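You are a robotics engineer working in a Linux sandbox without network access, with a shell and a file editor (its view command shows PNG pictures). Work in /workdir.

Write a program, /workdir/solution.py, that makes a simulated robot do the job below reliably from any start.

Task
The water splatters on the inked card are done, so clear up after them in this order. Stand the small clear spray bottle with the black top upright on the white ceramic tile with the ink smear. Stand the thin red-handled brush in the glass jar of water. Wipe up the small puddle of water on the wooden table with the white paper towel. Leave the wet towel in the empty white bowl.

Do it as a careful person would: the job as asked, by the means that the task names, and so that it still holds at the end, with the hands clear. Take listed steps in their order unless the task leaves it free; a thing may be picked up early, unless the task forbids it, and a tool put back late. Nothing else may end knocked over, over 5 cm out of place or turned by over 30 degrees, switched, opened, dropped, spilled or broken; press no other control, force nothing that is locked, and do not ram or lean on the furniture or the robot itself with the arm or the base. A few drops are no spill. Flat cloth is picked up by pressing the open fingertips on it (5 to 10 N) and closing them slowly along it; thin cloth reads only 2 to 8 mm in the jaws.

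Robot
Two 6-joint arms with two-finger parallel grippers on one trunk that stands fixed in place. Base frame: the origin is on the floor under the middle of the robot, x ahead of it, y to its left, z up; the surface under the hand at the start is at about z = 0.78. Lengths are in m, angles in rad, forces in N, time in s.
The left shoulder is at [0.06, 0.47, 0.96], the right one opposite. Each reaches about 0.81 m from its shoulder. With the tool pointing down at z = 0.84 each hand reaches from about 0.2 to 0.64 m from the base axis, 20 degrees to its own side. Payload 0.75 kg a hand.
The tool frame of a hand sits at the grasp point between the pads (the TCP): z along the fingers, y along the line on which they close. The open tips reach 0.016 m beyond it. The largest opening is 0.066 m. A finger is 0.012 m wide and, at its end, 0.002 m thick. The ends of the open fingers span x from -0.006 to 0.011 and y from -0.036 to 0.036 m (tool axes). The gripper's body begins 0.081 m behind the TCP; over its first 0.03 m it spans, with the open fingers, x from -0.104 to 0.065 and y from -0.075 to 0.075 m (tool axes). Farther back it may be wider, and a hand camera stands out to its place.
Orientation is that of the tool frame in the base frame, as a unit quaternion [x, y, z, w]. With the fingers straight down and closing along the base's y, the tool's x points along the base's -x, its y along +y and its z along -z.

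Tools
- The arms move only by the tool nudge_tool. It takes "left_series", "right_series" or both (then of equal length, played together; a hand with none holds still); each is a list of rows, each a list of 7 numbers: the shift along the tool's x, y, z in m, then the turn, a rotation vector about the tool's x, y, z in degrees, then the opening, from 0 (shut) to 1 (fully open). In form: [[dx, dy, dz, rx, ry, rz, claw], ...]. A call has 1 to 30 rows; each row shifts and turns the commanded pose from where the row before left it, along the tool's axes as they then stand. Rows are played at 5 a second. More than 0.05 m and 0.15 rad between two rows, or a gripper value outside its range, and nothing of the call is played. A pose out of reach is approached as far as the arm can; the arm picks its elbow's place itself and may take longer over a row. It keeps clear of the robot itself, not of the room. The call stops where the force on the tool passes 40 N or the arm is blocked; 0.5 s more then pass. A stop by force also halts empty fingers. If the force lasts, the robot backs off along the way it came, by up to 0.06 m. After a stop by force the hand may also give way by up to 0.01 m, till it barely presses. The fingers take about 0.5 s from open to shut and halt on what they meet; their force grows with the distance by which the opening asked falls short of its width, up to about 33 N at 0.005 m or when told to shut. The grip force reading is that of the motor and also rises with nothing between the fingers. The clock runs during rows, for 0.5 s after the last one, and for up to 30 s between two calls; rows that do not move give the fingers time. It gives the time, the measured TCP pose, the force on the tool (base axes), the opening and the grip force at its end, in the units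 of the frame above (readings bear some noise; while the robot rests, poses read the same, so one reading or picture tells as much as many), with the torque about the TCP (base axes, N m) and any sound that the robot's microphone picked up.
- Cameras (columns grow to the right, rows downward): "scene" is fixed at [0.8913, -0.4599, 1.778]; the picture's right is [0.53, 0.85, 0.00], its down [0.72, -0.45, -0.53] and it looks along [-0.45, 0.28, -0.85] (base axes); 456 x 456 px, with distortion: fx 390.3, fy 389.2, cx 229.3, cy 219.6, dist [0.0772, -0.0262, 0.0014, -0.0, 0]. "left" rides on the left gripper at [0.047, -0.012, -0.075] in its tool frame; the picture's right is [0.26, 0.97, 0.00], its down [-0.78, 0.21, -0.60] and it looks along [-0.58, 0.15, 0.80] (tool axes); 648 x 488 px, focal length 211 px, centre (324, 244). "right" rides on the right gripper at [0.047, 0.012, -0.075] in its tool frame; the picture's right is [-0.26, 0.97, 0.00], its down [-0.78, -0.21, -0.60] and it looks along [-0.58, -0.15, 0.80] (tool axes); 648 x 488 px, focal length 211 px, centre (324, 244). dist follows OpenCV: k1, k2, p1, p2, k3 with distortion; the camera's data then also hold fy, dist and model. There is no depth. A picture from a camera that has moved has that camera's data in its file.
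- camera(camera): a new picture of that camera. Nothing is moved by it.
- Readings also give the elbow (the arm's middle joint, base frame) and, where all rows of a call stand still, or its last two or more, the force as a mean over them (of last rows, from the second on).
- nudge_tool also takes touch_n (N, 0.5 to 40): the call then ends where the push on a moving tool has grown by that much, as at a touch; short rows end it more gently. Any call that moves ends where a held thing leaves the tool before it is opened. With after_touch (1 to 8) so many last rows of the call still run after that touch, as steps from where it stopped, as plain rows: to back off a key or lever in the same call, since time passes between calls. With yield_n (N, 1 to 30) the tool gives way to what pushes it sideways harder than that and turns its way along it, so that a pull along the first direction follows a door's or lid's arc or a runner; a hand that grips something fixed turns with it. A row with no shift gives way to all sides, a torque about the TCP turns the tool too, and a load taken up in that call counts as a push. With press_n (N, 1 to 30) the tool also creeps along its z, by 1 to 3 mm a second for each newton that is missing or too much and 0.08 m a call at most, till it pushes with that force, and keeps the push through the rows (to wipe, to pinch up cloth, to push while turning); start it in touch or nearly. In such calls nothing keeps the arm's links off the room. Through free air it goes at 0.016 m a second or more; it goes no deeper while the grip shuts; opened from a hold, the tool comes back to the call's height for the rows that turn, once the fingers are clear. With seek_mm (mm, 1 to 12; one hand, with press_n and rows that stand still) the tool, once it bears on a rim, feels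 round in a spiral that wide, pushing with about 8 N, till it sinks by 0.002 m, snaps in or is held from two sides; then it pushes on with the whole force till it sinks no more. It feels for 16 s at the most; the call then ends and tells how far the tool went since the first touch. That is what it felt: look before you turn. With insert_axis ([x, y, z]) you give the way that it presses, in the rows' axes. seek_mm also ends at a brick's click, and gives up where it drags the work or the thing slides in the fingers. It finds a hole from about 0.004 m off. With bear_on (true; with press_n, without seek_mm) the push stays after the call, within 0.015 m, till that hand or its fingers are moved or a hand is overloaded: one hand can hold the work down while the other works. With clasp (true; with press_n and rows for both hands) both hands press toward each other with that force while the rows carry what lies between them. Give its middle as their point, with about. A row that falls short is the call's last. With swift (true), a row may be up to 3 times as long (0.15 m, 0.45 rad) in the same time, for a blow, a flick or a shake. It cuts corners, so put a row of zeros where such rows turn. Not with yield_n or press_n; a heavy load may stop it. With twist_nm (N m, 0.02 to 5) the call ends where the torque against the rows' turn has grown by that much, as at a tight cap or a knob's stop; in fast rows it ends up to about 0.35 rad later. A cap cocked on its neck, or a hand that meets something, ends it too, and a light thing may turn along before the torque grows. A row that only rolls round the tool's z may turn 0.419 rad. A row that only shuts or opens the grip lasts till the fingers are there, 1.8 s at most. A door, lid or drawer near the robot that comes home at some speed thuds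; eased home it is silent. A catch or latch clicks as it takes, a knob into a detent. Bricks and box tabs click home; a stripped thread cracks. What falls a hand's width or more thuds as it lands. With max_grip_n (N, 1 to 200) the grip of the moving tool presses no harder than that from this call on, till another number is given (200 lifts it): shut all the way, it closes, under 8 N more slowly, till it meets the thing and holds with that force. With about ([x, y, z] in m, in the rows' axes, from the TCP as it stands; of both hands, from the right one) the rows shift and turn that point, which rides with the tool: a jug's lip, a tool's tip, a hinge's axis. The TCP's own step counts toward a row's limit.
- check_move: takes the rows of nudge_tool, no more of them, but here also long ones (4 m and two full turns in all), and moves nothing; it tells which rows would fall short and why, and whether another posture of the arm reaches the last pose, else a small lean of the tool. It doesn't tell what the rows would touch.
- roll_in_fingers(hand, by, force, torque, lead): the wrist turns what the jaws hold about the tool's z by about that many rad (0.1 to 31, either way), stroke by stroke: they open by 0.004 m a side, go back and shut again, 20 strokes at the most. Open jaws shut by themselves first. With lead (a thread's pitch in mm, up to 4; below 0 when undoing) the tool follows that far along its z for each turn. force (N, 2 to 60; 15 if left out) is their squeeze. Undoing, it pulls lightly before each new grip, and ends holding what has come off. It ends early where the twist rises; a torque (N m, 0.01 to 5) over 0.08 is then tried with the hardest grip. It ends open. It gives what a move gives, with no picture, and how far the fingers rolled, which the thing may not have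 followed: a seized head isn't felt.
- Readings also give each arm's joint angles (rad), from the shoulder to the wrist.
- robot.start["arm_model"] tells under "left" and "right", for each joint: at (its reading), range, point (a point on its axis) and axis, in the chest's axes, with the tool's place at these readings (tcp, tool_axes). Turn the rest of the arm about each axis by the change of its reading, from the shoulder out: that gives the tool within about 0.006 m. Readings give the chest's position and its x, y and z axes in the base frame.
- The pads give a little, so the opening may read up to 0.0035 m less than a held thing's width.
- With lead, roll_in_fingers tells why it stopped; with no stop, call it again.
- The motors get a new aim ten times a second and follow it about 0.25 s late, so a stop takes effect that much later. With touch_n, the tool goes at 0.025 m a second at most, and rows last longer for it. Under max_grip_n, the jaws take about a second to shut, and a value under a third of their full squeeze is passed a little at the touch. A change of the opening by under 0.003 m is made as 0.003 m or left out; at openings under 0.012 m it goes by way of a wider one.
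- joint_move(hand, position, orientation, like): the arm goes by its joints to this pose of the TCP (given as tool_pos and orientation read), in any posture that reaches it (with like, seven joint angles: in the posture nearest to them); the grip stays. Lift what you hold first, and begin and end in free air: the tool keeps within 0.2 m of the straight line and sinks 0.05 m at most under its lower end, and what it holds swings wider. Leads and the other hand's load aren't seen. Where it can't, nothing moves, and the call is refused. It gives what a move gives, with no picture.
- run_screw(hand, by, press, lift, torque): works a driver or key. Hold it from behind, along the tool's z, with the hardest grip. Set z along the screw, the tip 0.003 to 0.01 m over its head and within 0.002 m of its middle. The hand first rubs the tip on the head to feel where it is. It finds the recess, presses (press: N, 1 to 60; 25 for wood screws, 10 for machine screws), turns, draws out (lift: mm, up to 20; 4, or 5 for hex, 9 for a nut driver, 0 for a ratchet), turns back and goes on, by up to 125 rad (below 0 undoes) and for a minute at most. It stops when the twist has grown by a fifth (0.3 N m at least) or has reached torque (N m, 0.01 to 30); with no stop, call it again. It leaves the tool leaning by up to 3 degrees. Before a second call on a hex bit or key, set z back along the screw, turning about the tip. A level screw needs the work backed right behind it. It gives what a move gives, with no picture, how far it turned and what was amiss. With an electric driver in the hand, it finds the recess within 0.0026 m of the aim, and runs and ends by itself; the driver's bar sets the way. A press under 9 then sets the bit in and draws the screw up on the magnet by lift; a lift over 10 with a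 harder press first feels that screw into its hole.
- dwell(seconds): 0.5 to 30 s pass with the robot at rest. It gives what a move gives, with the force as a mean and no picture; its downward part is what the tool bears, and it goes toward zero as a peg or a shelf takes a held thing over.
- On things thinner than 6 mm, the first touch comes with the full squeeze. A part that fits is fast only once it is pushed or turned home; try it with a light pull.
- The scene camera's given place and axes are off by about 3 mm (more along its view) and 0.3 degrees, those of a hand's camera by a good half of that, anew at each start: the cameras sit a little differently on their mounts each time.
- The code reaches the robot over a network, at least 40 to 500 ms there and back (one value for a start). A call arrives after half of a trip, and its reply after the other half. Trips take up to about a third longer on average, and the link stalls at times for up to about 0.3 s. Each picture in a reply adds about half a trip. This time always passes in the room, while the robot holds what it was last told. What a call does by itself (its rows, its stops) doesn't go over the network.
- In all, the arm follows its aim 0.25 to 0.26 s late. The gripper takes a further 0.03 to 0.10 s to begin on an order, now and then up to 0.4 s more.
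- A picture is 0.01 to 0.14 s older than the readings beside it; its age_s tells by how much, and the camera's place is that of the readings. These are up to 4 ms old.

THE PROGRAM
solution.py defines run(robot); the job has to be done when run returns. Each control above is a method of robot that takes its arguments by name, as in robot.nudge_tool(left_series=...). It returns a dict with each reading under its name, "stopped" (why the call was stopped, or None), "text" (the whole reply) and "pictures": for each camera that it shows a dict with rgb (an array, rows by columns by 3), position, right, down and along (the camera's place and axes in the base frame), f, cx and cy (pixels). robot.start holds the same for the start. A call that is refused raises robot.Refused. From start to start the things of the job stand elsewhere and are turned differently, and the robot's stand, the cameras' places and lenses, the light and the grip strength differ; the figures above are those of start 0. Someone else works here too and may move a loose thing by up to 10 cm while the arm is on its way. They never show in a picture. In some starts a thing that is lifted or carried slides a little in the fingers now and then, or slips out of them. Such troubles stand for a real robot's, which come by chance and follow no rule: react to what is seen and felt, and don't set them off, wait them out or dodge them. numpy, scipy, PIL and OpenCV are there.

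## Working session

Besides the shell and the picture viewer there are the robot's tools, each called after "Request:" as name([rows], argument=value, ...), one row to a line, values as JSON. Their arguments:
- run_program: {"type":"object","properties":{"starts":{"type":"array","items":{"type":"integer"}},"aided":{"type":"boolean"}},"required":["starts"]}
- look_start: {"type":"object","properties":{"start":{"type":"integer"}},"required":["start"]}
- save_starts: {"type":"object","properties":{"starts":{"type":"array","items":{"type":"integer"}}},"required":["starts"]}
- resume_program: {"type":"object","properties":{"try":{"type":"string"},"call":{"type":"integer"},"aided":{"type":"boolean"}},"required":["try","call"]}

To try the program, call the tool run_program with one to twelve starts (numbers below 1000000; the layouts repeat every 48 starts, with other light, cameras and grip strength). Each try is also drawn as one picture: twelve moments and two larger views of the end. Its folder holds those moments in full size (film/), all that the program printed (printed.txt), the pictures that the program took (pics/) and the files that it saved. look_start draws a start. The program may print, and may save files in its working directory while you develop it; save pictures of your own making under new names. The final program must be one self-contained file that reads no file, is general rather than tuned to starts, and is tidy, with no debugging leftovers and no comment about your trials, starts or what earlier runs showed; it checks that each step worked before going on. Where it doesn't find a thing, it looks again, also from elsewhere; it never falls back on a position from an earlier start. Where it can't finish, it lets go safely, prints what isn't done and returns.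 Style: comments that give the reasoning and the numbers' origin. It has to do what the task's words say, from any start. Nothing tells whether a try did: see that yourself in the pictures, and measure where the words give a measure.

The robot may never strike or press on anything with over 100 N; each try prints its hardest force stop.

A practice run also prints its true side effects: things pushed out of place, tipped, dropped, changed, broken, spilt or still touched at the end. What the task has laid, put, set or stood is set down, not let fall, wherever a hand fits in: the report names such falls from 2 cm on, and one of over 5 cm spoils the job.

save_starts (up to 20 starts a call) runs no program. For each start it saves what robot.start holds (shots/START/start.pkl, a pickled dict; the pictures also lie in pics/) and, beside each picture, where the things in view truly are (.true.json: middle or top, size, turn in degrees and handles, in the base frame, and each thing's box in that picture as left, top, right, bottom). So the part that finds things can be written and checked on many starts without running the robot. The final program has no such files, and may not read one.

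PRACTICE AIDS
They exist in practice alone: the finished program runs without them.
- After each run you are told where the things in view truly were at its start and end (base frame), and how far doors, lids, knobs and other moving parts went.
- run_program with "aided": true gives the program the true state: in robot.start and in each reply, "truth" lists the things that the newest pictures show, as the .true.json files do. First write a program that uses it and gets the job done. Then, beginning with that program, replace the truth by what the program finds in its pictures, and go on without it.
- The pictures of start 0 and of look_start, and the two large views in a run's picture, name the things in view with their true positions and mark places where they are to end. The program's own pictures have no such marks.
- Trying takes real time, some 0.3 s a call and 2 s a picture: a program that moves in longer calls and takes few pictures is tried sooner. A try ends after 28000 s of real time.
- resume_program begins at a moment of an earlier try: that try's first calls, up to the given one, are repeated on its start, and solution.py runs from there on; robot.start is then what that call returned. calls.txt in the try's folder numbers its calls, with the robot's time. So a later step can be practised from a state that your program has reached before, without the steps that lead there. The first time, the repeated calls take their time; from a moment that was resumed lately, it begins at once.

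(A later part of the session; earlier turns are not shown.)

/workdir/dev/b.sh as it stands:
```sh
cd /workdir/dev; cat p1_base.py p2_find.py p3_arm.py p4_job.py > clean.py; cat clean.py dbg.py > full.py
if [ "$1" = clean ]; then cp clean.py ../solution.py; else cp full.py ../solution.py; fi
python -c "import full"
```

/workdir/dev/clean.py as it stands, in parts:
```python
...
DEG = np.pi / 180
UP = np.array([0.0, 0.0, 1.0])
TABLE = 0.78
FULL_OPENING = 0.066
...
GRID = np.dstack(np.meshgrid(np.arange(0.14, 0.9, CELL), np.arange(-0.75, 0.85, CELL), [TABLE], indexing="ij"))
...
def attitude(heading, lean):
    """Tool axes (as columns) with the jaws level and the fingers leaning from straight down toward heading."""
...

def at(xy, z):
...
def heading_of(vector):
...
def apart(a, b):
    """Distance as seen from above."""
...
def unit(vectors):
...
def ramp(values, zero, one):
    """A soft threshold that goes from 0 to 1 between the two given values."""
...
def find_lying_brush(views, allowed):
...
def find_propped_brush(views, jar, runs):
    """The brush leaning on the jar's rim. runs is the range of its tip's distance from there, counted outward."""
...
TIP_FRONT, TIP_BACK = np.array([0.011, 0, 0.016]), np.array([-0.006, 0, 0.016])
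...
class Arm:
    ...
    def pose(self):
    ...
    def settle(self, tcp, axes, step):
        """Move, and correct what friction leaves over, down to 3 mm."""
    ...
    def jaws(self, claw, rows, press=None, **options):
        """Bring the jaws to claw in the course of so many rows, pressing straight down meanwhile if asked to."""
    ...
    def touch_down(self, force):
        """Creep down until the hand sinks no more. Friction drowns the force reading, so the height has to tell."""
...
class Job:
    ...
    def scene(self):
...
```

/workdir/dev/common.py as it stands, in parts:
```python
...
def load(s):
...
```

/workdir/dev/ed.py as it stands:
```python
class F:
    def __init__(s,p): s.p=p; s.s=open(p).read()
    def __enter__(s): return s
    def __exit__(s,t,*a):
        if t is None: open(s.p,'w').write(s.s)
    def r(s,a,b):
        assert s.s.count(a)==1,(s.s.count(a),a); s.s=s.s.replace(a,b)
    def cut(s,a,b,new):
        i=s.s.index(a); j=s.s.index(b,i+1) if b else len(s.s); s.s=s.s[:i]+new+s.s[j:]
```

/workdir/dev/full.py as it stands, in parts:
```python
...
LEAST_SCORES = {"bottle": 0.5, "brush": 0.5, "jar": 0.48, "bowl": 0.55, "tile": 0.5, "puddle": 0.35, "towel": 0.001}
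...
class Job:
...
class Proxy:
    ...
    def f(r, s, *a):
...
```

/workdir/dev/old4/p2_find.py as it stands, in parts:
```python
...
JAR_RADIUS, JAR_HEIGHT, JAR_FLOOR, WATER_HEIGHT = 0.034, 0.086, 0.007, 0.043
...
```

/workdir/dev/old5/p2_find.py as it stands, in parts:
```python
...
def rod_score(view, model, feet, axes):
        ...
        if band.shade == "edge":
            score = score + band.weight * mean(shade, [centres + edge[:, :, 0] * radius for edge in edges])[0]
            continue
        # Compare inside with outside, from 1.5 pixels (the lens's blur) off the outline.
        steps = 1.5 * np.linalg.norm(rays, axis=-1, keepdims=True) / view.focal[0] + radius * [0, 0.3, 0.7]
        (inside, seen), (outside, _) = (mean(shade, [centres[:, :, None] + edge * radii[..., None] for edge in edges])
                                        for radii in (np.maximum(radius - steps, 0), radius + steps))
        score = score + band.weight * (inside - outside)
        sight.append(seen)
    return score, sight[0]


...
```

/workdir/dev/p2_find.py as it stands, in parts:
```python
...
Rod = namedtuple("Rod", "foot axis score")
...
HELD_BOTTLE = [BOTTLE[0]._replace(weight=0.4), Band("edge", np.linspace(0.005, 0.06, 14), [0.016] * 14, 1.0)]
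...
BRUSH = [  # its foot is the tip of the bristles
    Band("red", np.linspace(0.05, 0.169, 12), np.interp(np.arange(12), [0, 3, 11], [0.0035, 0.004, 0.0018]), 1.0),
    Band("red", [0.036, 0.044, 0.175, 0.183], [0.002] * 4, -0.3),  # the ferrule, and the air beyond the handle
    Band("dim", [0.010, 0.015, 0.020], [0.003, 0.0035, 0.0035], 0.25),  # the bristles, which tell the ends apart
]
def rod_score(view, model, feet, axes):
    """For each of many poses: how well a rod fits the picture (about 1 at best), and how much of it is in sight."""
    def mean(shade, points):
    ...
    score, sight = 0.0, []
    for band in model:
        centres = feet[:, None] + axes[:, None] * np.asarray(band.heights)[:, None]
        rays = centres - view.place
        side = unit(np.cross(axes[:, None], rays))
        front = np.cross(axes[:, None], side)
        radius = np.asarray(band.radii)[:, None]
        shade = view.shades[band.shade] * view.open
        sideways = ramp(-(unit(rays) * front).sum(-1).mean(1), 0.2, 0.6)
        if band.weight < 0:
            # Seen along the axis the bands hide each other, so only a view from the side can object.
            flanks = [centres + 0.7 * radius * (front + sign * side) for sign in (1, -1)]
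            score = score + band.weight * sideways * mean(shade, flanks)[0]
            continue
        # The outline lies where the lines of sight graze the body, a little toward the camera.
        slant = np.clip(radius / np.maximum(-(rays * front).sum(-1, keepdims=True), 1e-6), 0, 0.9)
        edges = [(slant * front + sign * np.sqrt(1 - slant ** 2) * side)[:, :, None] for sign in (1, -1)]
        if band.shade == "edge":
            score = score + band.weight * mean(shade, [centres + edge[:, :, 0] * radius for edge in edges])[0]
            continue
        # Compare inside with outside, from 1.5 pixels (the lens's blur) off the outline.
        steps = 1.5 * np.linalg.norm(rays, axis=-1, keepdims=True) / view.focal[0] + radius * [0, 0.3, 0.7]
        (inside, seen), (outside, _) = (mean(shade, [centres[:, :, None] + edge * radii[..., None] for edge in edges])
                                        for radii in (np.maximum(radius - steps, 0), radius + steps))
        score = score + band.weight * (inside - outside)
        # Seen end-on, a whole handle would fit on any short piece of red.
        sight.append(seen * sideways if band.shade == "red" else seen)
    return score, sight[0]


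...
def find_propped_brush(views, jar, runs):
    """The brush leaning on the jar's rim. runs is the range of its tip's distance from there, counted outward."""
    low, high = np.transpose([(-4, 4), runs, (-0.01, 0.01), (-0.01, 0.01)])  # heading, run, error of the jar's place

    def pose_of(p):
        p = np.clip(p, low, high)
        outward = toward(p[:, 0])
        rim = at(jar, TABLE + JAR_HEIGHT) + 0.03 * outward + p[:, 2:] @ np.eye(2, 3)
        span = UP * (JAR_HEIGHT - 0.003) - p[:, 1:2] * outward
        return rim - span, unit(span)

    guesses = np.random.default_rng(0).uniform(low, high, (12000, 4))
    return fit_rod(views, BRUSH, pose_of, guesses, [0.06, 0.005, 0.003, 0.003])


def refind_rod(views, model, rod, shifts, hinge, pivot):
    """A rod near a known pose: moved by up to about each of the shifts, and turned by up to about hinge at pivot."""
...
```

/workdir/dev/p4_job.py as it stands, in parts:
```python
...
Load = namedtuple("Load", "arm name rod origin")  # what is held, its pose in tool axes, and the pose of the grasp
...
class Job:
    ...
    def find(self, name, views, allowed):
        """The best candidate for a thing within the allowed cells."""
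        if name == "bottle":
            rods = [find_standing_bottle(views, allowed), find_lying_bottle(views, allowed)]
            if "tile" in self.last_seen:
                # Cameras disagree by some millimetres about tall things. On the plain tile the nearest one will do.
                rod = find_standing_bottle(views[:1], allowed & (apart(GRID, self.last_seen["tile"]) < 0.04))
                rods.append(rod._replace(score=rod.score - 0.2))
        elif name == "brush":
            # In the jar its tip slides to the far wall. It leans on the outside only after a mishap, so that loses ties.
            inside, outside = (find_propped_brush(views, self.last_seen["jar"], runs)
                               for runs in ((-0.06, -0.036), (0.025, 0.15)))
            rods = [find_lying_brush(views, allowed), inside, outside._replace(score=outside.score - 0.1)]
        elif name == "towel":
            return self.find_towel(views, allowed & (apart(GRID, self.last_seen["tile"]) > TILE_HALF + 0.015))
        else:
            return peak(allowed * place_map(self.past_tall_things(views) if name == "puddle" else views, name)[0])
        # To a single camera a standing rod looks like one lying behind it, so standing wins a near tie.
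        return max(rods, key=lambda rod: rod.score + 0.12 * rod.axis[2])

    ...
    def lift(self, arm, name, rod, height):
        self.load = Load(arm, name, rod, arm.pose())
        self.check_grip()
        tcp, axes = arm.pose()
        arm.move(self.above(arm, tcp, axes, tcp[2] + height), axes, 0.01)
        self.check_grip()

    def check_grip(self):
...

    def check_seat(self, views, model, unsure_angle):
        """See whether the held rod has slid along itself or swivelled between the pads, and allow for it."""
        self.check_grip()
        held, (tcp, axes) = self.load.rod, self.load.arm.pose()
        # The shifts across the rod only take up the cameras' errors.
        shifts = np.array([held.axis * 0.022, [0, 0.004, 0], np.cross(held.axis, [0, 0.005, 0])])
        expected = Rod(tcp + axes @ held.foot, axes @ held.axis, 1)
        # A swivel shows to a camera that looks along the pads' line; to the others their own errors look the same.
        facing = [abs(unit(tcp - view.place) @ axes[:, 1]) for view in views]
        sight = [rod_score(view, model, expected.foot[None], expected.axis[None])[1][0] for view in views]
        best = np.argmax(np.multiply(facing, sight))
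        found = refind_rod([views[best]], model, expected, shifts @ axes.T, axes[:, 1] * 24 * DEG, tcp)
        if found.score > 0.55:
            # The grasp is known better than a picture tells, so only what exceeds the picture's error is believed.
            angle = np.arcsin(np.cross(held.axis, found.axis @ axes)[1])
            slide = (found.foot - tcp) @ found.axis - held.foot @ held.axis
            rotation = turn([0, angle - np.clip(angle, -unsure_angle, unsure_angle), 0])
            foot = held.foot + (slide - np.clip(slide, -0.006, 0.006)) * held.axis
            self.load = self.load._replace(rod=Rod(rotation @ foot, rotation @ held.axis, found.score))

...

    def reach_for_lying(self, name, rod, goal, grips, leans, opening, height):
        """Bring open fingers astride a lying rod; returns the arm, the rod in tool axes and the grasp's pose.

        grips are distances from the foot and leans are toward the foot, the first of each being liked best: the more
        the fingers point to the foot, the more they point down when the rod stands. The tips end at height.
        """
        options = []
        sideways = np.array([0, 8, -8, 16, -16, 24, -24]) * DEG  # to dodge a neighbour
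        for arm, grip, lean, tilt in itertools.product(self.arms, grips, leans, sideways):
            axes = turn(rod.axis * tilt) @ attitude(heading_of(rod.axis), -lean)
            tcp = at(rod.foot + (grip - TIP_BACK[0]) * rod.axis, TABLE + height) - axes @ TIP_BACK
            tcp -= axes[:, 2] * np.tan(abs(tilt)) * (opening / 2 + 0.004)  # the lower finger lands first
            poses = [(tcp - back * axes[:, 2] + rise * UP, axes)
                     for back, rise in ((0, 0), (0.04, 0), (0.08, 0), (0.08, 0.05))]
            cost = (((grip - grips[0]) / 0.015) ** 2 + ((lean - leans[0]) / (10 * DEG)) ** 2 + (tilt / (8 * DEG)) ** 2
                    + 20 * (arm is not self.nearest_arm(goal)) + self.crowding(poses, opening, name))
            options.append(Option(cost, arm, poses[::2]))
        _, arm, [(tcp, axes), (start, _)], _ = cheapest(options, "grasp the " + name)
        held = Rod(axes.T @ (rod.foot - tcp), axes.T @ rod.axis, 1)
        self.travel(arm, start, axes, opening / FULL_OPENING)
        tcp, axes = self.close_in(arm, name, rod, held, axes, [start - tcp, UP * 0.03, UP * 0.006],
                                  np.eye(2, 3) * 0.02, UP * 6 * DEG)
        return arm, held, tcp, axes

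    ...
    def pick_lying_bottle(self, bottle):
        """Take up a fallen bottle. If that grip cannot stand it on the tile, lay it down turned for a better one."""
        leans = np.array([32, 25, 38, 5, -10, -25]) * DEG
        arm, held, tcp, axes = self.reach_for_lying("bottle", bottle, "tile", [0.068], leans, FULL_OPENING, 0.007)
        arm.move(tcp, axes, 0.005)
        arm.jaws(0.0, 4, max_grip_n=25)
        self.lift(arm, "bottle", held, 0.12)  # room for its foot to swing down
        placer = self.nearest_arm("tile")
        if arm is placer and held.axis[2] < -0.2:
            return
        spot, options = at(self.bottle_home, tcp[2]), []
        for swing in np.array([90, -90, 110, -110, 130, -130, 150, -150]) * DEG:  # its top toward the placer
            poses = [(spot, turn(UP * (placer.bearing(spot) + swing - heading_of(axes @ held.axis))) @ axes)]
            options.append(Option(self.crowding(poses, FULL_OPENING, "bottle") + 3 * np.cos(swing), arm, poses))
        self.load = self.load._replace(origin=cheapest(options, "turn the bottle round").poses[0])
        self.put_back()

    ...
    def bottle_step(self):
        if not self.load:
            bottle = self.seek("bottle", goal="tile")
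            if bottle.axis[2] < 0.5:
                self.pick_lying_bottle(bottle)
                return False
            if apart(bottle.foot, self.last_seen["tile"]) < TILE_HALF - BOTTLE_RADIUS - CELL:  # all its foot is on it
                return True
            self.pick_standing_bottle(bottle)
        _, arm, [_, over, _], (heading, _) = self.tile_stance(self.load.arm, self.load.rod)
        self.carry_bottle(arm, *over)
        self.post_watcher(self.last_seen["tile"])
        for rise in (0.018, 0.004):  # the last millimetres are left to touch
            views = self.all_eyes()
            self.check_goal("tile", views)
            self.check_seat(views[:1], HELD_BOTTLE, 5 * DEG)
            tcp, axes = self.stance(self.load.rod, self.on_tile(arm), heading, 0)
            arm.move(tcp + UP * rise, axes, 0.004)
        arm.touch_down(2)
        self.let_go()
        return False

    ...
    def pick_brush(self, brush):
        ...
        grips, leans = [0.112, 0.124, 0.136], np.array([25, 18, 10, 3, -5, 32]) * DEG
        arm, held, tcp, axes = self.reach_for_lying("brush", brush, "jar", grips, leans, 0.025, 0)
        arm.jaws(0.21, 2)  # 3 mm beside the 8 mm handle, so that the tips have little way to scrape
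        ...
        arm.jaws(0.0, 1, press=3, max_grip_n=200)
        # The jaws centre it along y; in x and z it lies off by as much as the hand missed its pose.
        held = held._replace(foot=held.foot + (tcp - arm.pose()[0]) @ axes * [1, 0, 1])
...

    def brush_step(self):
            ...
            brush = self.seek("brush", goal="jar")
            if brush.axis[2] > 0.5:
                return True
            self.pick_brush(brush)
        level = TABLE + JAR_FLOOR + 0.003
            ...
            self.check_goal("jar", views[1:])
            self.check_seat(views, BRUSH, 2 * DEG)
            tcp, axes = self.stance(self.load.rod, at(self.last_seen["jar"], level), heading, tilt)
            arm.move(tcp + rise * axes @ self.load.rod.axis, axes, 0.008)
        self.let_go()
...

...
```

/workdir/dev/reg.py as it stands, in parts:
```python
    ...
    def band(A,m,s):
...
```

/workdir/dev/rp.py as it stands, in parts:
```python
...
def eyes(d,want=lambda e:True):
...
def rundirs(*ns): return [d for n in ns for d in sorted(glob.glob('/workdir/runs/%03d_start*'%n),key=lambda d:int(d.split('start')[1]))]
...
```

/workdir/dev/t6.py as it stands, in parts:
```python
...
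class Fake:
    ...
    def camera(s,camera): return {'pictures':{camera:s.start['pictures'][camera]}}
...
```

```bash
cd /workdir/dev; python - <<'E'
from ed import F
with F('p2_find.py') as f:
    f.r('''        sideways = ramp(-(unit(rays) * front).sum(-1).mean(1), 0.2, 0.6)
        if band.weight < 0:
            # Seen along the axis the bands hide each other, so only a view from the side can object.
''','''        if band.weight < 0:
            # Seen along the axis the bands hide each other, so only a view from the side can object.
            sideways = ramp(-(unit(rays) * front).sum(-1).mean(1), 0.2, 0.6)
''')
    f.r('''        # Seen end-on, a whole handle would fit on any short piece of red.
        sight.append(seen * sideways if band.shade == "red" else seen)
''','''        sight.append(seen)
''')
    f.r("uniform(low, high, (12000, 4))","uniform(low, high, (24000, 4))")
    f.r("np.transpose([(-4, 4), runs, (-0.01, 0.01), (-0.01, 0.01)])  # heading, run, error of the jar's place","np.transpose([(-3.3, 3.3), runs] + [(-0.01, 0.01)] * 2)  # heading, run, error of the jar's place")
with F('p4_job.py') as f:
    f.r('''            # In the jar its tip slides to the far wall. It leans on the outside only after a mishap, so that loses ties.
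''','''            # In the jar its tip slides to the far wall. It leans on the outside only by mishap, so that loses ties.
''')
    f.cut('    def check_seat(self','            angle = np.arcsin(np.cross(held.axis','''    def held_rod(self):
        tcp, axes = self.load.arm.pose()
        return Rod(tcp + axes @ self.load.rod.foot, axes @ self.load.rod.axis, 1)

    def side_sight(self, view):
        """How well a view would show a swivel of the held brush: 1 if it sees all of it along the pads' line."""
        (tcp, axes), brush = self.load.arm.pose(), self.held_rod()
        _, [sight] = rod_score(view, BRUSH, brush.foot[None], brush.axis[None])
        return sight * abs(unit(tcp - view.place) @ axes[:, 1])

    def check_seat(self, view, model, unsure_angle):
        """See whether the held rod has slid along itself or swivelled between the pads, and allow for it.

        It goes by one view, since the errors between two cameras would pass for a swivel.
        """
        self.check_grip()
        held, (tcp, axes) = self.load.rod, self.load.arm.pose()
        # The shifts across the rod only take up the camera's error.
        shifts = np.array([held.axis * 0.022, [0, 0.004, 0], np.cross(held.axis, [0, 0.005, 0])])
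        found = refind_rod([view], model, self.held_rod(), shifts @ axes.T, axes[:, 1] * 24 * DEG, tcp)
        if found.score > 0.55:
            # The grasp is known better than a picture tells, so only what exceeds the picture's error is believed.
''')
    f.r("self.check_seat(views[:1], HELD_BOTTLE, 5 * DEG)","self.check_seat(views[0], HELD_BOTTLE, 5 * DEG)")
    f.r('''            self.check_seat(views, BRUSH, 2 * DEG)
''','''            view = max(views, key=self.side_sight)
            if self.side_sight(view) > 0.2:  # below this, one pixel of error would pass for 10 degrees
                self.check_seat(view, BRUSH, 2 * DEG)
''')
    f.r('''            if brush.axis[2] > 0.5:
                return True
''','''            # In the jar it leans outward; against the jar's outside it leans inward.
            if brush.axis[2] > 0.5 and brush.axis @ (self.last_seen["brush"] - self.last_seen["jar"]) > 0:
                return True
''')
    f.r('''        self.load = Load(arm, name, rod, arm.pose())
''','''        self.load = Load(arm, name, rod, arm.pose())
        self.posts.pop(name, None)
''')
    f.r("leans, opening, height):","leans, opening, depth):")
    f.r("when the rod stands. The tips end at height.","when the rod stands. The tips end depth under its axis.")
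    f.r('''attitude(heading_of(rod.axis), -lean)
            tcp = at(rod.foot + (grip - TIP_BACK[0]) * rod.axis, TABLE + height) - axes @ TIP_BACK
''','''attitude(heading_of(rod.axis), np.arcsin(rod.axis[2]) - lean)
            tcp = rod.foot + (grip - TIP_BACK[0]) * rod.axis - depth * UP - axes @ TIP_BACK
''')
    f.r("leans, FULL_OPENING, 0.007)","leans, FULL_OPENING, 0.0095)")
    f.cut('''        arm, held, tcp, axes = self.reach_for_lying("brush"''','''        # The jaws centre it along y''','''        propped = brush.axis[2] > 0.1
        if propped:  # against the jar's outside: grip it in the air, clear of the point that rests on the rim
            rest = JAR_HEIGHT / brush.axis[2]
            grips = [rest + 0.025 if rest < 0.14 else rest - 0.045]
        arm, held, tcp, axes = self.reach_for_lying("brush", brush, "jar", grips, leans, 0.025, 0.004)
        if propped:
            arm.settle(tcp + 0.008 * axes[:, 2], axes, 0.005)  # deeper, as no table tells the height
            arm.jaws(0.0, 3, max_grip_n=200)
        else:
            arm.jaws(0.21, 2)  # 3 mm beside the 8 mm handle, so that the tips have little way to scrape
            arm.touch_down(3)
            arm.jaws(0.0, 1, press=3, max_grip_n=200)
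''')
E
awk 'length>120{print FILENAME": "FNR}' p?_*.py; sh b.sh; cat inj2.py; for s in 97 116; do echo == $s; cat ../runs/020_start$s/printed.txt; done; grep -n "refind bottle\|INHAND bottle\|INJ" ../runs/017_start27/printed.txt | cut -c1-200 | tail -12
```

```text
# ---------------- wrong beliefs (practice only): as if the goals had been moved
ONCE = set()
def _shift(job, name, d):
    if name in ONCE: return
    ONCE.add(name); d = np.array(d + [0.0]); job.last_seen[name] = job.last_seen[name] + d; print('INJECT', name)
    if name in job.posts: job.posts[name] = job.posts[name]._replace(centre=job.last_seen[name])
_lift0 = Job.lift
def _lift(s, arm, name, *a):
    _lift0(s, arm, name, *a)
    if name == 'bottle' and a[1] < 0.1 and s.last_seen['jar'][1] > -0.32 and not -0.16 < s.last_seen['jar'][1] < -0.135: COUNT['bottle'] = 9; _shift(s, 'tile', [-0.075, 0.03])
    if name == 'brush': _shift(s, 'jar', [-0.05, -0.06])
    if name == 'towel' and s.soaked: _shift(s, 'bowl', [0.05, 0.07])
Job.lift = _lift
_seek0 = Job.seek
def _seek(s, name, goal=None):
    r = _seek0(s, name, goal)
    if name == 'towel' and name not in ONCE:
        ONCE.add(name); print('INJECT towel'); r = Sheet(r.centre + [-0.06, 0.06, 0], r.score, np.roll(r.mask, (-24, 24), (0, 1)))
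    return r
Job.seek = _seek
== 97
Trouble: the brush is not in the jaws
Trouble: stopped in row 8 (left hand): the held thing left the tool; the commanded pose is now the measured one
== 116
Trouble: stopped in row 4 (left hand): the held thing left the tool; the commanded pose is now the measured one
29:   #26 refind bottle 1.00 c [0.477 0.042 0.831] foot [0.477 0.042 0.779] d [ 3.  4. -4.] ang 0.0 tilt 0 TRUE [0.47, 0.05, 0.831] yaw -90.0 tilt 0 z [0.78, 0.883]
31:   #28 refind bottle 0.99 c [0.478 0.038 0.833] foot [0.478 0.038 0.782] d [ 0. -4.  2.] ang 0.0 tilt 0 TRUE [0.47, 0.05, 0.831] yaw -90.0 tilt 0 z [0.78, 0.883]
33:   #30 refind bottle 0.88 c [0.476 0.033 0.834] foot [0.476 0.033 0.782] d [-2. -5.  1.] ang 0.0 tilt 0 TRUE [0.47, 0.05, 0.831] yaw -90.0 tilt 0 z [0.78, 0.883]
39:INJECT bottle
48:   INHAND bottle [32.  6. 28.] belief [27.  0. 16.] tilt 14
52:   INHAND bottle [33.  7. 28.] belief [28.  0. 17.] tilt 0
83:INJECT brush
179:INJECT towel
```

Request:
resume_program(try="020_start130", call=86, aided=true)

```text
start 130: the program ran to its end; ended at 184 s after 0 calls; force stops 0; side effects: none; picture: runs/022_start130/film.png
truly, at the start (base frame, m): mister bottle middle [0.42, -0.2, 0.831], turned -90.0 degrees; palette tile middle [0.65, -0.289, 0.783], turned -132.0 degrees; round brush middle [0.31, -0.406, 0.784], turned -128.0 degrees; water jar middle [0.426, -0.343, 0.823], turned 59.0 degrees; paper towel middle [0.62, -0.104, 0.784], its own corners [[0.525, -0.026, 0.785], [0.512, -0.163, 0.784], [0.716, -0.182, 0.785], [0.729, -0.045, 0.787]], 100% lying open; water dish middle [0.336, 0.265, 0.803], turned -45.0 degrees; spray button middle [0.42, -0.2, 0.904], slid to -0.0 (shut 0.0, open 0.006);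 spray top middle [0.42, -0.2, 0.843], turned -90.0 degrees; card offcut middle [0.566, 0.237, 0.783], its own corners [[0.578, 0.281, 0.783], [0.522, 0.225, 0.783], [0.554, 0.193, 0.783], [0.61, 0.25, 0.783]], 100% lying open; heat tool switch middle [0.65, -0.43, 0.834], slid to 0.0 (shut 0.0, open 0.012)
truly, at the end (base frame, m): mister bottle middle [0.64, -0.286, 0.838], turned -98.0 degrees; palette tile middle [0.65, -0.289, 0.783], turned -132.0 degrees; round brush middle [0.423, -0.286, 0.843], turned 78.0 degrees; water jar middle [0.426, -0.343, 0.823], turned 59.0 degrees; paper towel middle [0.62, -0.104, 0.784], its own corners [[0.525, -0.026, 0.785], [0.512, -0.163, 0.784], [0.716, -0.182, 0.785], [0.729, -0.045, 0.787]], 100% lying open; water dish middle [0.336, 0.265, 0.803], turned -45.0 degrees; spray button middle [0.64, -0.286, 0.911], slid to -0.0 (shut 0.0, open 0.006); spray top middle [0.64, -0.286, 0.85], turned -98.0 degrees; heat tool switch middle [0.65, -0.43, 0.834], slid to 0.0 (shut 0.0, open 0.012); heat tool middle [0.687, -0.43, 0.805], turned -90.0 degrees
truly, parts that move: spray button slides from 0 (shut) to 6 (open) mm: -0 at the start, -0 to -0 on the way, -0 at the end; heat tool switch slides from 0 (shut) to 12 (open) mm: 0 at the start, 0 to 0 on the way, 0 at the end; embossing press lever turns from -18 (shut) to 0 (open) degrees: -18 at the start, -18 to -18 on the way, -18 at the end
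```

```bash
cd /workdir/dev; head -30 ../runs/022_start130/printed.txt | cut -c1-200; ls ../runs/022_start130 ../runs/022_start130/pics
```

```text
Traceback (most recent call last):
  File "solution.py", line 1573, in run
    try: _run(Proxy(robot))
         ~~~~^^^^^^^^^^^^^^
  File "solution.py", line 1497, in run
    job = Job(robot)
  File "solution.py", line 854, in __init__
    self.arms = [Arm(robot, "left"), Arm(robot, "right")]
                 ~~~^^^^^^^^^^^^^^^
  File "solution.py", line 596, in __init__
    view = View(robot.start["pictures"][side])
                ~~~~~~~~~~~~~~~~~~~~~~~^^^^^^
KeyError: 'left'

cpu 0 calls 1
                                                                                                                                                                                                        
../runs/022_start130:
calls.txt
eyes.pkl
film
film.png
printed.txt
rec.pkl
solution.pyls: cannot access '../runs/022_start130/pics': No such file or directory
```

```bash
cd /workdir/dev; cat > inj3.py <<'E'


# ---------------- resume shim (practice only)
_run2 = run
def run(robot):
    pics = {}
    for c in ('scene', 'left', 'right'):
        pics.update(robot.camera(camera=c)['pictures'])
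    robot.start['pictures'] = pics
    print(sorted(robot.start))
    Job.wipe_step = Job.bowl_step = Job.bottle_step = lambda s: True
    LEAST_SCORES['tile'] = 0.3
    _run2(robot)
E
cat full.py inj3.py > ../solution.py
```

```text
(no output)
```

Request:
resume_program(try="020_start130", call=86, aided=true)

```text
start 130: the program ran to its end; ended at 343 s after 65 calls; force stops 0; side effects: none; picture: runs/023_start130/film.png
truly, at the start (base frame, m): mister bottle middle [0.42, -0.2, 0.831], turned -90.0 degrees; palette tile middle [0.65, -0.289, 0.783], turned -132.0 degrees; round brush middle [0.31, -0.406, 0.784], turned -128.0 degrees; water jar middle [0.426, -0.343, 0.823], turned 59.0 degrees; paper towel middle [0.62, -0.104, 0.784], its own corners [[0.525, -0.026, 0.785], [0.512, -0.163, 0.784], [0.716, -0.182, 0.785], [0.729, -0.045, 0.787]], 100% lying open; water dish middle [0.336, 0.265, 0.803], turned -45.0 degrees; spray button middle [0.42, -0.2, 0.904], slid to -0.0 (shut 0.0, open 0.006); spray top middle [0.42, -0.2, 0.843], turned -90.0 degrees; card offcut middle [0.566, 0.237, 0.783], its own corners [[0.578, 0.281, 0.783], [0.522, 0.225, 0.783], [0.554, 0.193, 0.783], [0.61, 0.25, 0.783]], 100% lying open; heat tool switch middle [0.65, -0.43, 0.834], slid to 0.0 (shut 0.0, open 0.012)
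truly, at the end (base frame, m): mister bottle middle [0.64, -0.286, 0.838], turned -98.0 degrees; palette tile middle [0.65, -0.289, 0.783], turned -132.0 degrees; round brush middle [0.435, -0.327, 0.859], turned -119.0 degrees; water jar middle [0.426, -0.343, 0.823], turned 60.0 degrees; paper towel middle [0.62, -0.104, 0.784], its own corners [[0.525, -0.026, 0.785], [0.512, -0.163, 0.784], [0.716, -0.182, 0.785], [0.729, -0.045, 0.787]], 100% lying open; water dish middle [0.336, 0.265, 0.803], turned -45.0 degrees
truly, parts that move: spray button slides from 0 (shut) to 6 (open) mm: -0 at the start, -0 to -0 on the way, -0 at the end; heat tool switch slides from 0 (shut) to 12 (open) mm: 0 at the start, 0 to 0 on the way, 0 at the end; embossing press lever turns from -18 (shut) to 0 (open) degrees: -18 at the start, -18 to -18 on the way, -18 at the end
```

```bash
cd /workdir/dev; grep -v "^ *$" ../runs/023_start130/printed.txt | cut -c1-190 | tail -n +12 | head -60
```

```text
#17 225s r move [ 0.33 -0.05  1.  ] err [ 1  2 -2] 0.4 lean 20 q[ 1.1  0.5  1.1 -0.4  1.5  1.5] F[ -9 -20  -7] o0.0658
   faults r [ 0.3  0.2  0.1  1.5 -0.8 -2.5 -0.5 -0.2  0.1] [-3.  5.  1. -1.  0.  1.]
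   #18 note bottle True 0.654 [ 0.632 -0.276  0.78 ] [0. 0. 1.] TRUE [0.64, -0.286, 0.838] yaw -98.0 tilt 0 z [0.787, 0.89]
   #18 note jar True 0.576 [ 0.42  -0.333  0.78 ]  TRUE [0.426, -0.343, 0.823] yaw 59.0 tilt 0 z [0.78, 0.866]
   #18 note bowl True 0.691 [0.328 0.277 0.78 ]  TRUE [0.336, 0.265, 0.803] yaw -45.0 tilt 0 z [0.78, 0.826]
   #18 note tile True 0.387 [ 0.638 -0.275  0.78 ]  TRUE [0.65, -0.289, 0.783] yaw -132.0 tilt 0 z [0.78, 0.787]
   #18 note brush False 0.473 None [-0.104 -0.709  0.698] TRUE [0.423, -0.286, 0.843] yaw 78.0 tilt 125 z [0.779, 0.908]
#19 258s r move [ 0.17 -0.27  1.04] err [0 0 0] 0.4 lean 0 q[ 1.  -0.4  2.1 -0.   1.5  0.4] F[ 4 10  4] o0.0658
#20 261s l move [0.423 0.062 1.02 ] err [-1  2 -4] 0.7 lean 17 q[ 0.8  0.5  1.1  0.1  1.3 -0. ] F[-16  17  -9] o0.0660
   faults l [ 1.1  0.6 -0.7 -4.3  1.9  0.4  0.6 -0.2  0.1] [-2.  8.  3.  1.  1. -0.]
   #22 note brush True 0.662 [ 0.421 -0.275  0.78 ] [-0.101 -0.679  0.727] TRUE [0.423, -0.286, 0.843] yaw 78.0 tilt 125 z [0.779, 0.908]
   #22 note puddle True 1.190 [ 0.393 -0.008  0.78 ]  
   #22 note towel True 0.027 [ 0.611 -0.091  0.78 ]  TRUE [0.62, -0.104, 0.784] yaw None tilt None z 0.787
#23 270s l move [0.17 0.27 1.04] err [ 0 -1  0] 0.7 lean 1 q[ 1.1 -0.4  2.1  0.1  1.4  0.4] F[  7 -11   3] o0.0660
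#24 272s r move [ 0.369 -0.303  1.02 ] err [-4  0 -1] 0.4 lean 17 q[ 0.5 -0.2  2.  -0.   1.1  0. ] F[-12  -5  -5] o0.0658
   faults r [ 0.3  0.3 -0.   1.5 -0.7 -2.5 -0.5 -0.2  0.2] [-3.  4.  1. -1.  0.  0.]
   #26 note jar True 0.694 [ 0.418 -0.333  0.78 ]  TRUE [0.426, -0.343, 0.823] yaw 59.0 tilt 0 z [0.78, 0.866]
   #26 note brush True 0.782 [ 0.417 -0.274  0.78 ] [-0.131 -0.707  0.695] TRUE [0.423, -0.286, 0.843] yaw 78.0 tilt 125 z [0.779, 0.908]
#27 283s r move [ 0.415 -0.287  1.02 ] err [ 2  0 -1] 0.1 lean 19 q[ 0.6  0.3  1.3 -0.3  1.7  2.4] F[-14 -10  -7] o0.0250
#28 284s r move [ 0.415 -0.287  0.975] err [1 0 1] 0.4 lean 19 q[ 0.6  0.3  1.5 -0.3  1.6  2.4] F[3 1 6] o0.0250
   #29 refind brush 0.99 c [ 0.421 -0.277  0.843] foot [ 0.433 -0.216  0.783] d [ 5. -3.  0.] ang 0.9 tilt 46 TRUE [0.423, -0.286, 0.843] yaw 78.0 tilt 125 z [0.779, 0.908]
#30 287s r move [ 0.413 -0.315  0.93 ] err [ 0  0 -1] 0.4 lean 19 q[ 0.5  0.3  1.6 -0.3  1.4  2.4] F[12  8  2] o0.0250
   #31 refind brush 0.99 c [ 0.421 -0.278  0.843] foot [ 0.434 -0.218  0.783] d [ 1. -2.  0.] ang 0.1 tilt 46 TRUE [0.423, -0.286, 0.843] yaw 78.0 tilt 125 z [0.779, 0.908]
#32 289s r move [ 0.413 -0.316  0.906] err [1 1 0] 0.2 lean 19 q[ 0.5  0.3  1.7 -0.3  1.4  2.4] F[2 2 6] o0.0250
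   #33 refind brush 0.98 c [ 0.421 -0.281  0.843] foot [ 0.434 -0.22   0.783] d [-0. -2.  0.] ang 0.0 tilt 46 TRUE [0.423, -0.286, 0.843] yaw 78.0 tilt 125 z [0.779, 0.908]
#34 291s r move [ 0.412 -0.321  0.892] err [0 0 0] 0.2 lean 19 q[ 0.5  0.3  1.7 -0.3  1.3  2.4] F[2 2 6] o0.0250
#35 292s r jaws (0.0, 3) {'max_grip_n': 200} [ 0.412 -0.323  0.89 ] q[ 0.5  0.4  1.7 -0.3  1.3  2.4] F[-4 -2  4] o0.0050
#36 294s r move [ 0.412 -0.323  0.95 ] err [0 2 3] 0.5 lean 19 q[ 0.5  0.3  1.6 -0.3  1.5  2.4] F[-1  0 -9] o0.0050
#37 296s r move [ 0.412 -0.321  1.02 ] err [-1  0 -1]  lean 19 q[ 0.5  0.2  1.5 -0.3  1.7  2.3] F[ 0  0 -8] o0.0050
#39 304s r move [ 0.447 -0.287  1.046] err [0 0 3] 0.4 lean 50 q[ 0.2 -0.1  2.   0.9  0.8 -1.3] F[15  1  3] o0.0050
#40 307s l move [ 0.423 -0.033  1.02 ] err [-1  0  1] 0.7 lean 55 q[ 0.7  0.5  1.2  1.   0.8 -1.3] F[-15  16  -3] o0.0660
   #43 note jar True 0.676 [ 0.42  -0.335  0.78 ]  TRUE [0.426, -0.343, 0.823] yaw 60.0 tilt 0 z [0.78, 0.866]
   #43 refind brush 0.74 c [ 0.43  -0.304  0.974] foot [ 0.417 -0.324  0.892] d [-11.  -7. -12.] ang 0.8 tilt 16 TRUE [0.439, -0.315, 0.983] yaw -118.0 tilt 103 z [0.899, 1.068]
   INHAND brush [66. -3. 22.] belief [64.  0. 34.] tilt 15
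#44 310s r move [ 0.448 -0.292  1.036] err [ 2 -1 -1] 0.3 lean 50 q[ 0.1 -0.1  2.   0.9  0.8 -1.3] F[2 0 7] o0.0049
   #47 note jar True 0.647 [ 0.418 -0.333  0.78 ]  TRUE [0.426, -0.343, 0.823] yaw 60.0 tilt 0 z [0.78, 0.866]
   #47 refind brush 1.19 c [ 0.432 -0.311  0.965] foot [ 0.418 -0.332  0.883] d [-11.  -7.   2.] ang 2.0 tilt 17 TRUE [0.441, -0.322, 0.968] yaw -120.0 tilt 103 z [0.884, 1.053]
   INHAND brush [67. -4. 22.] belief [64.  0. 34.] tilt 15
#48 314s r move [ 0.437 -0.302  0.983] err [-1  1 -1] 0.2 lean 50 q[ 0.1 -0.1  2.2  1.1  0.7 -1.6] F[1 0 8] o0.0049
   #51 note jar True 0.568 [ 0.418 -0.333  0.78 ]  TRUE [0.426, -0.343, 0.823] yaw 60.0 tilt 0 z [0.78, 0.866]
   #51 refind brush 0.55 c [ 0.42  -0.32   0.908] foot [ 0.407 -0.341  0.826] d [-10.  -8.  -2.] ang 1.8 tilt 17 TRUE [0.428, -0.33, 0.915] yaw -120.0 tilt 104 z [0.83, 0.999]
   INHAND brush [67. -3. 21.] belief [64.  0. 34.] tilt 15
#52 318s r move [ 0.432 -0.31   0.944] err [0 0 0] 0.3 lean 50 q[ 0.1  0.   2.3  1.2  0.7 -1.8] F[2 0 7] o0.0049
#53 320s r jaws (0.40424242424242424, 5) {} [ 0.432 -0.311  0.943] q[ 0.1  0.   2.3  1.2  0.7 -1.8] F[-2 -1 -2] o0.0269
#54 323s r move [ 0.399 -0.362  0.995] err [-3  1  2] 0.5 lean 50 q[-0.1 -0.2  2.3  1.   0.9 -1.7] F[  1   2 -10] o0.0269
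#55 326s l move [0.17 0.27 1.04] err [ 0  1 -6] 0.8 lean 1 q[ 1.1 -0.4  2.1  0.1  1.4  0.4] F[  7 -11   3] o0.0660
#56 330s r move [ 0.377 -0.334  1.02 ] err [3 0 0] 0.6 lean 18 q[ 0.4 -0.2  2.  -0.   1.1  0. ] F[ 5  1 -5] o0.0659
   faults r [ 0.3  0.4 -0.1  1.5 -0.7 -2.6 -0.5 -0.3  0.2] [-4.  4.  2. -1.  0.  0.]
   #58 note brush True 0.738 [ 0.428 -0.317  0.78 ] [0.259 0.459 0.85 ] TRUE [0.435, -0.327, 0.859] yaw -119.0 tilt 95 z [0.784, 0.934]
#59 336s r move [ 0.372 -0.34   1.02 ] err [-1 -1 -2] 0.3 lean 17 q[ 0.4 -0.2  2.  -0.   1.1  0. ] F[12  6  2] o0.0659
   faults r [ 0.3  0.4 -0.1  1.5 -0.7 -2.6 -0.5 -0.3  0.2] [-4.  5.  2. -1. -0.  0.]
   #61 note brush True 0.718 [ 0.428 -0.318  0.78 ] [0.253 0.461 0.851] TRUE [0.435, -0.327, 0.859] yaw -119.0 tilt 95 z [0.784, 0.934]
#62 343s r move [ 0.17 -0.27  1.04] err [ 3 -3  2] 0.5 lean 1 q[ 1.  -0.4  2.1 -0.   1.5  0.4] F[-2 -3 -8] o0.0659
cpu 62 calls 63
```

```bash
cd /workdir/dev; cat > s4.py <<'E'
from rp import *
import clean
out=[]
for d in rundirs(13,14,15,16,17,19,21):
    for e in eyes(d,lambda e:e['kind']=='over' and 'jar' in e['seen'] and 'round brush' in e['true'] and e['true']['round brush']['centre'][2]<0.8 and apart(e['args'][0],e['true']['round brush']['centre'])<0.05):
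        vs=e['views']; j=e['seen']['jar']
        i,o=(clean.find_propped_brush(vs,j,r) for r in ((-0.06,-0.036),(0.025,0.15))); l=clean.find_lying_brush(vs,apart(GRID,e['args'][0])<0.2)
        out.append((l.score-max(i.score+0.12*i.axis[2],o.score-0.1+0.12*o.axis[2]),d[-12:],e['idx'],round(l.score,2),round(i.score,2),round(o.score,2)))
for o in sorted(out)[:8]: print('%.2f'%o[0],*o[1:])
print(len(out))
E
python s4.py; ls ../runs/020_start97/film
cat > ends.py <<'E'
import sys,glob,cv2,numpy as np
ds=sorted(glob.glob('/workdir/runs/%03d_start*'%int(sys.argv[1])),key=lambda d:int(d.split('start')[1]))
ims=[]
for d in ds:
    fs=sorted(glob.glob(d+'/pics/*scene.png'))
    pair=[cv2.imread(f)[110:410,90:420] for f in (fs[0],fs[-1])]
    im=np.hstack(pair); cv2.putText(im,d.split('start')[1],(4,18),0,0.6,(0,255,255),2); ims.append(im)
while len(ims)%3: ims.append(ims[0]*0)
cv2.imwrite('/workdir/dev/a.png',np.vstack([np.hstack(ims[i:i+3]) for i in range(0,len(ims),3)]))
E
python ends.py 20
```

```text
0.34 /017_start28 95 0.8 0.06 0.48
0.39 /017_start28 73 0.76 0.06 0.37
0.45 /015_start24 54 0.69 0.07 0.25
0.55 s/014_start8 72 0.76 0.03 0.23
0.55 /014_start21 51 0.87 0.07 0.33
0.56 /015_start21 53 0.87 0.06 0.33
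0.58 /014_start21 68 0.88 0.08 0.31
0.62 /014_start21 89 0.93 0.06 0.32
57
00_0s.png
01_30s.png
02_92s.png
03_110s.png
04_131s.png
05_175s.png
06_196s.png
07_248s.png
08_294s.png
09_357s.png
10_418s.png
11_427s.png
```

View /workdir/dev/a.png

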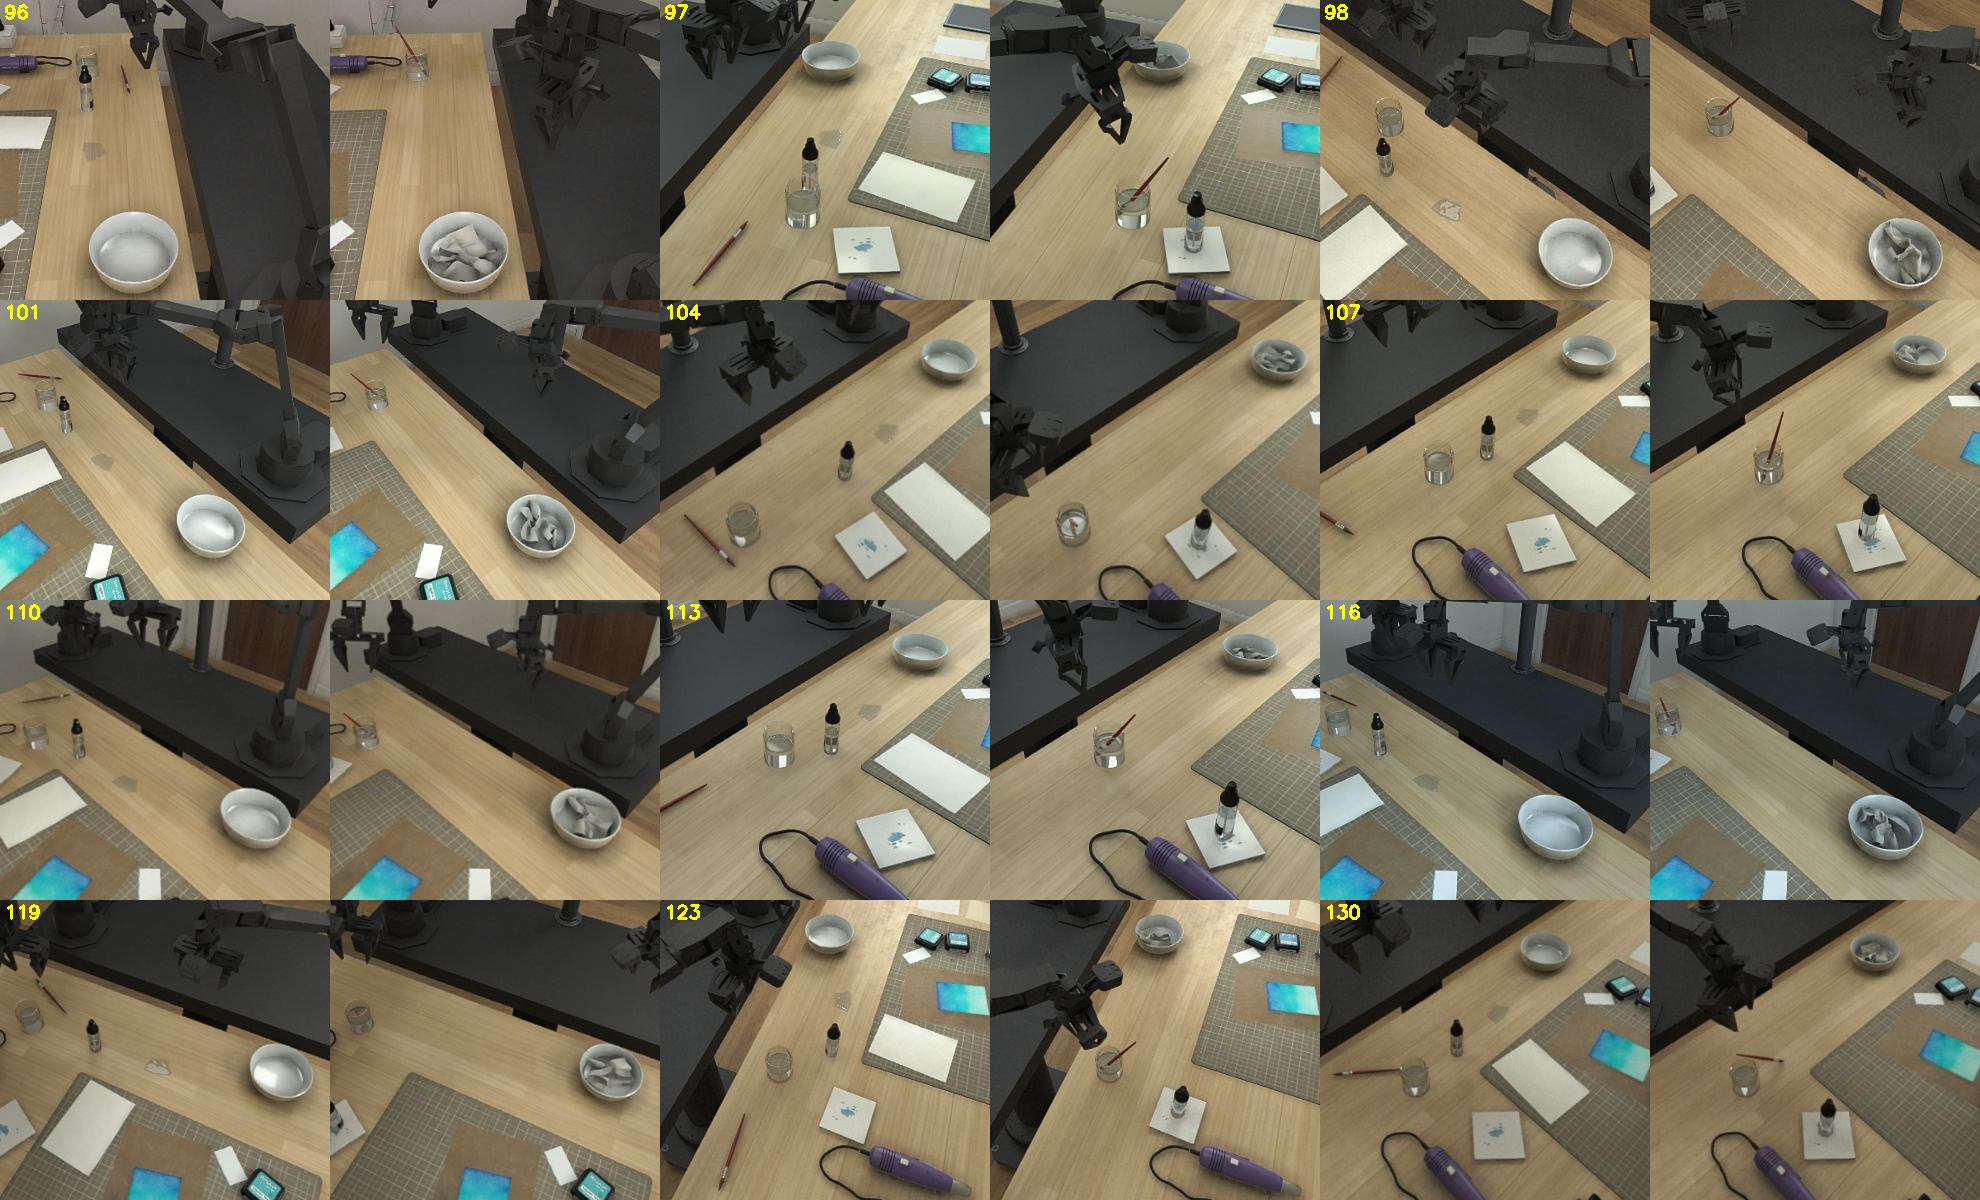

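```bash
cd /workdir/dev; sh b.sh
```

```text
(no output)
```

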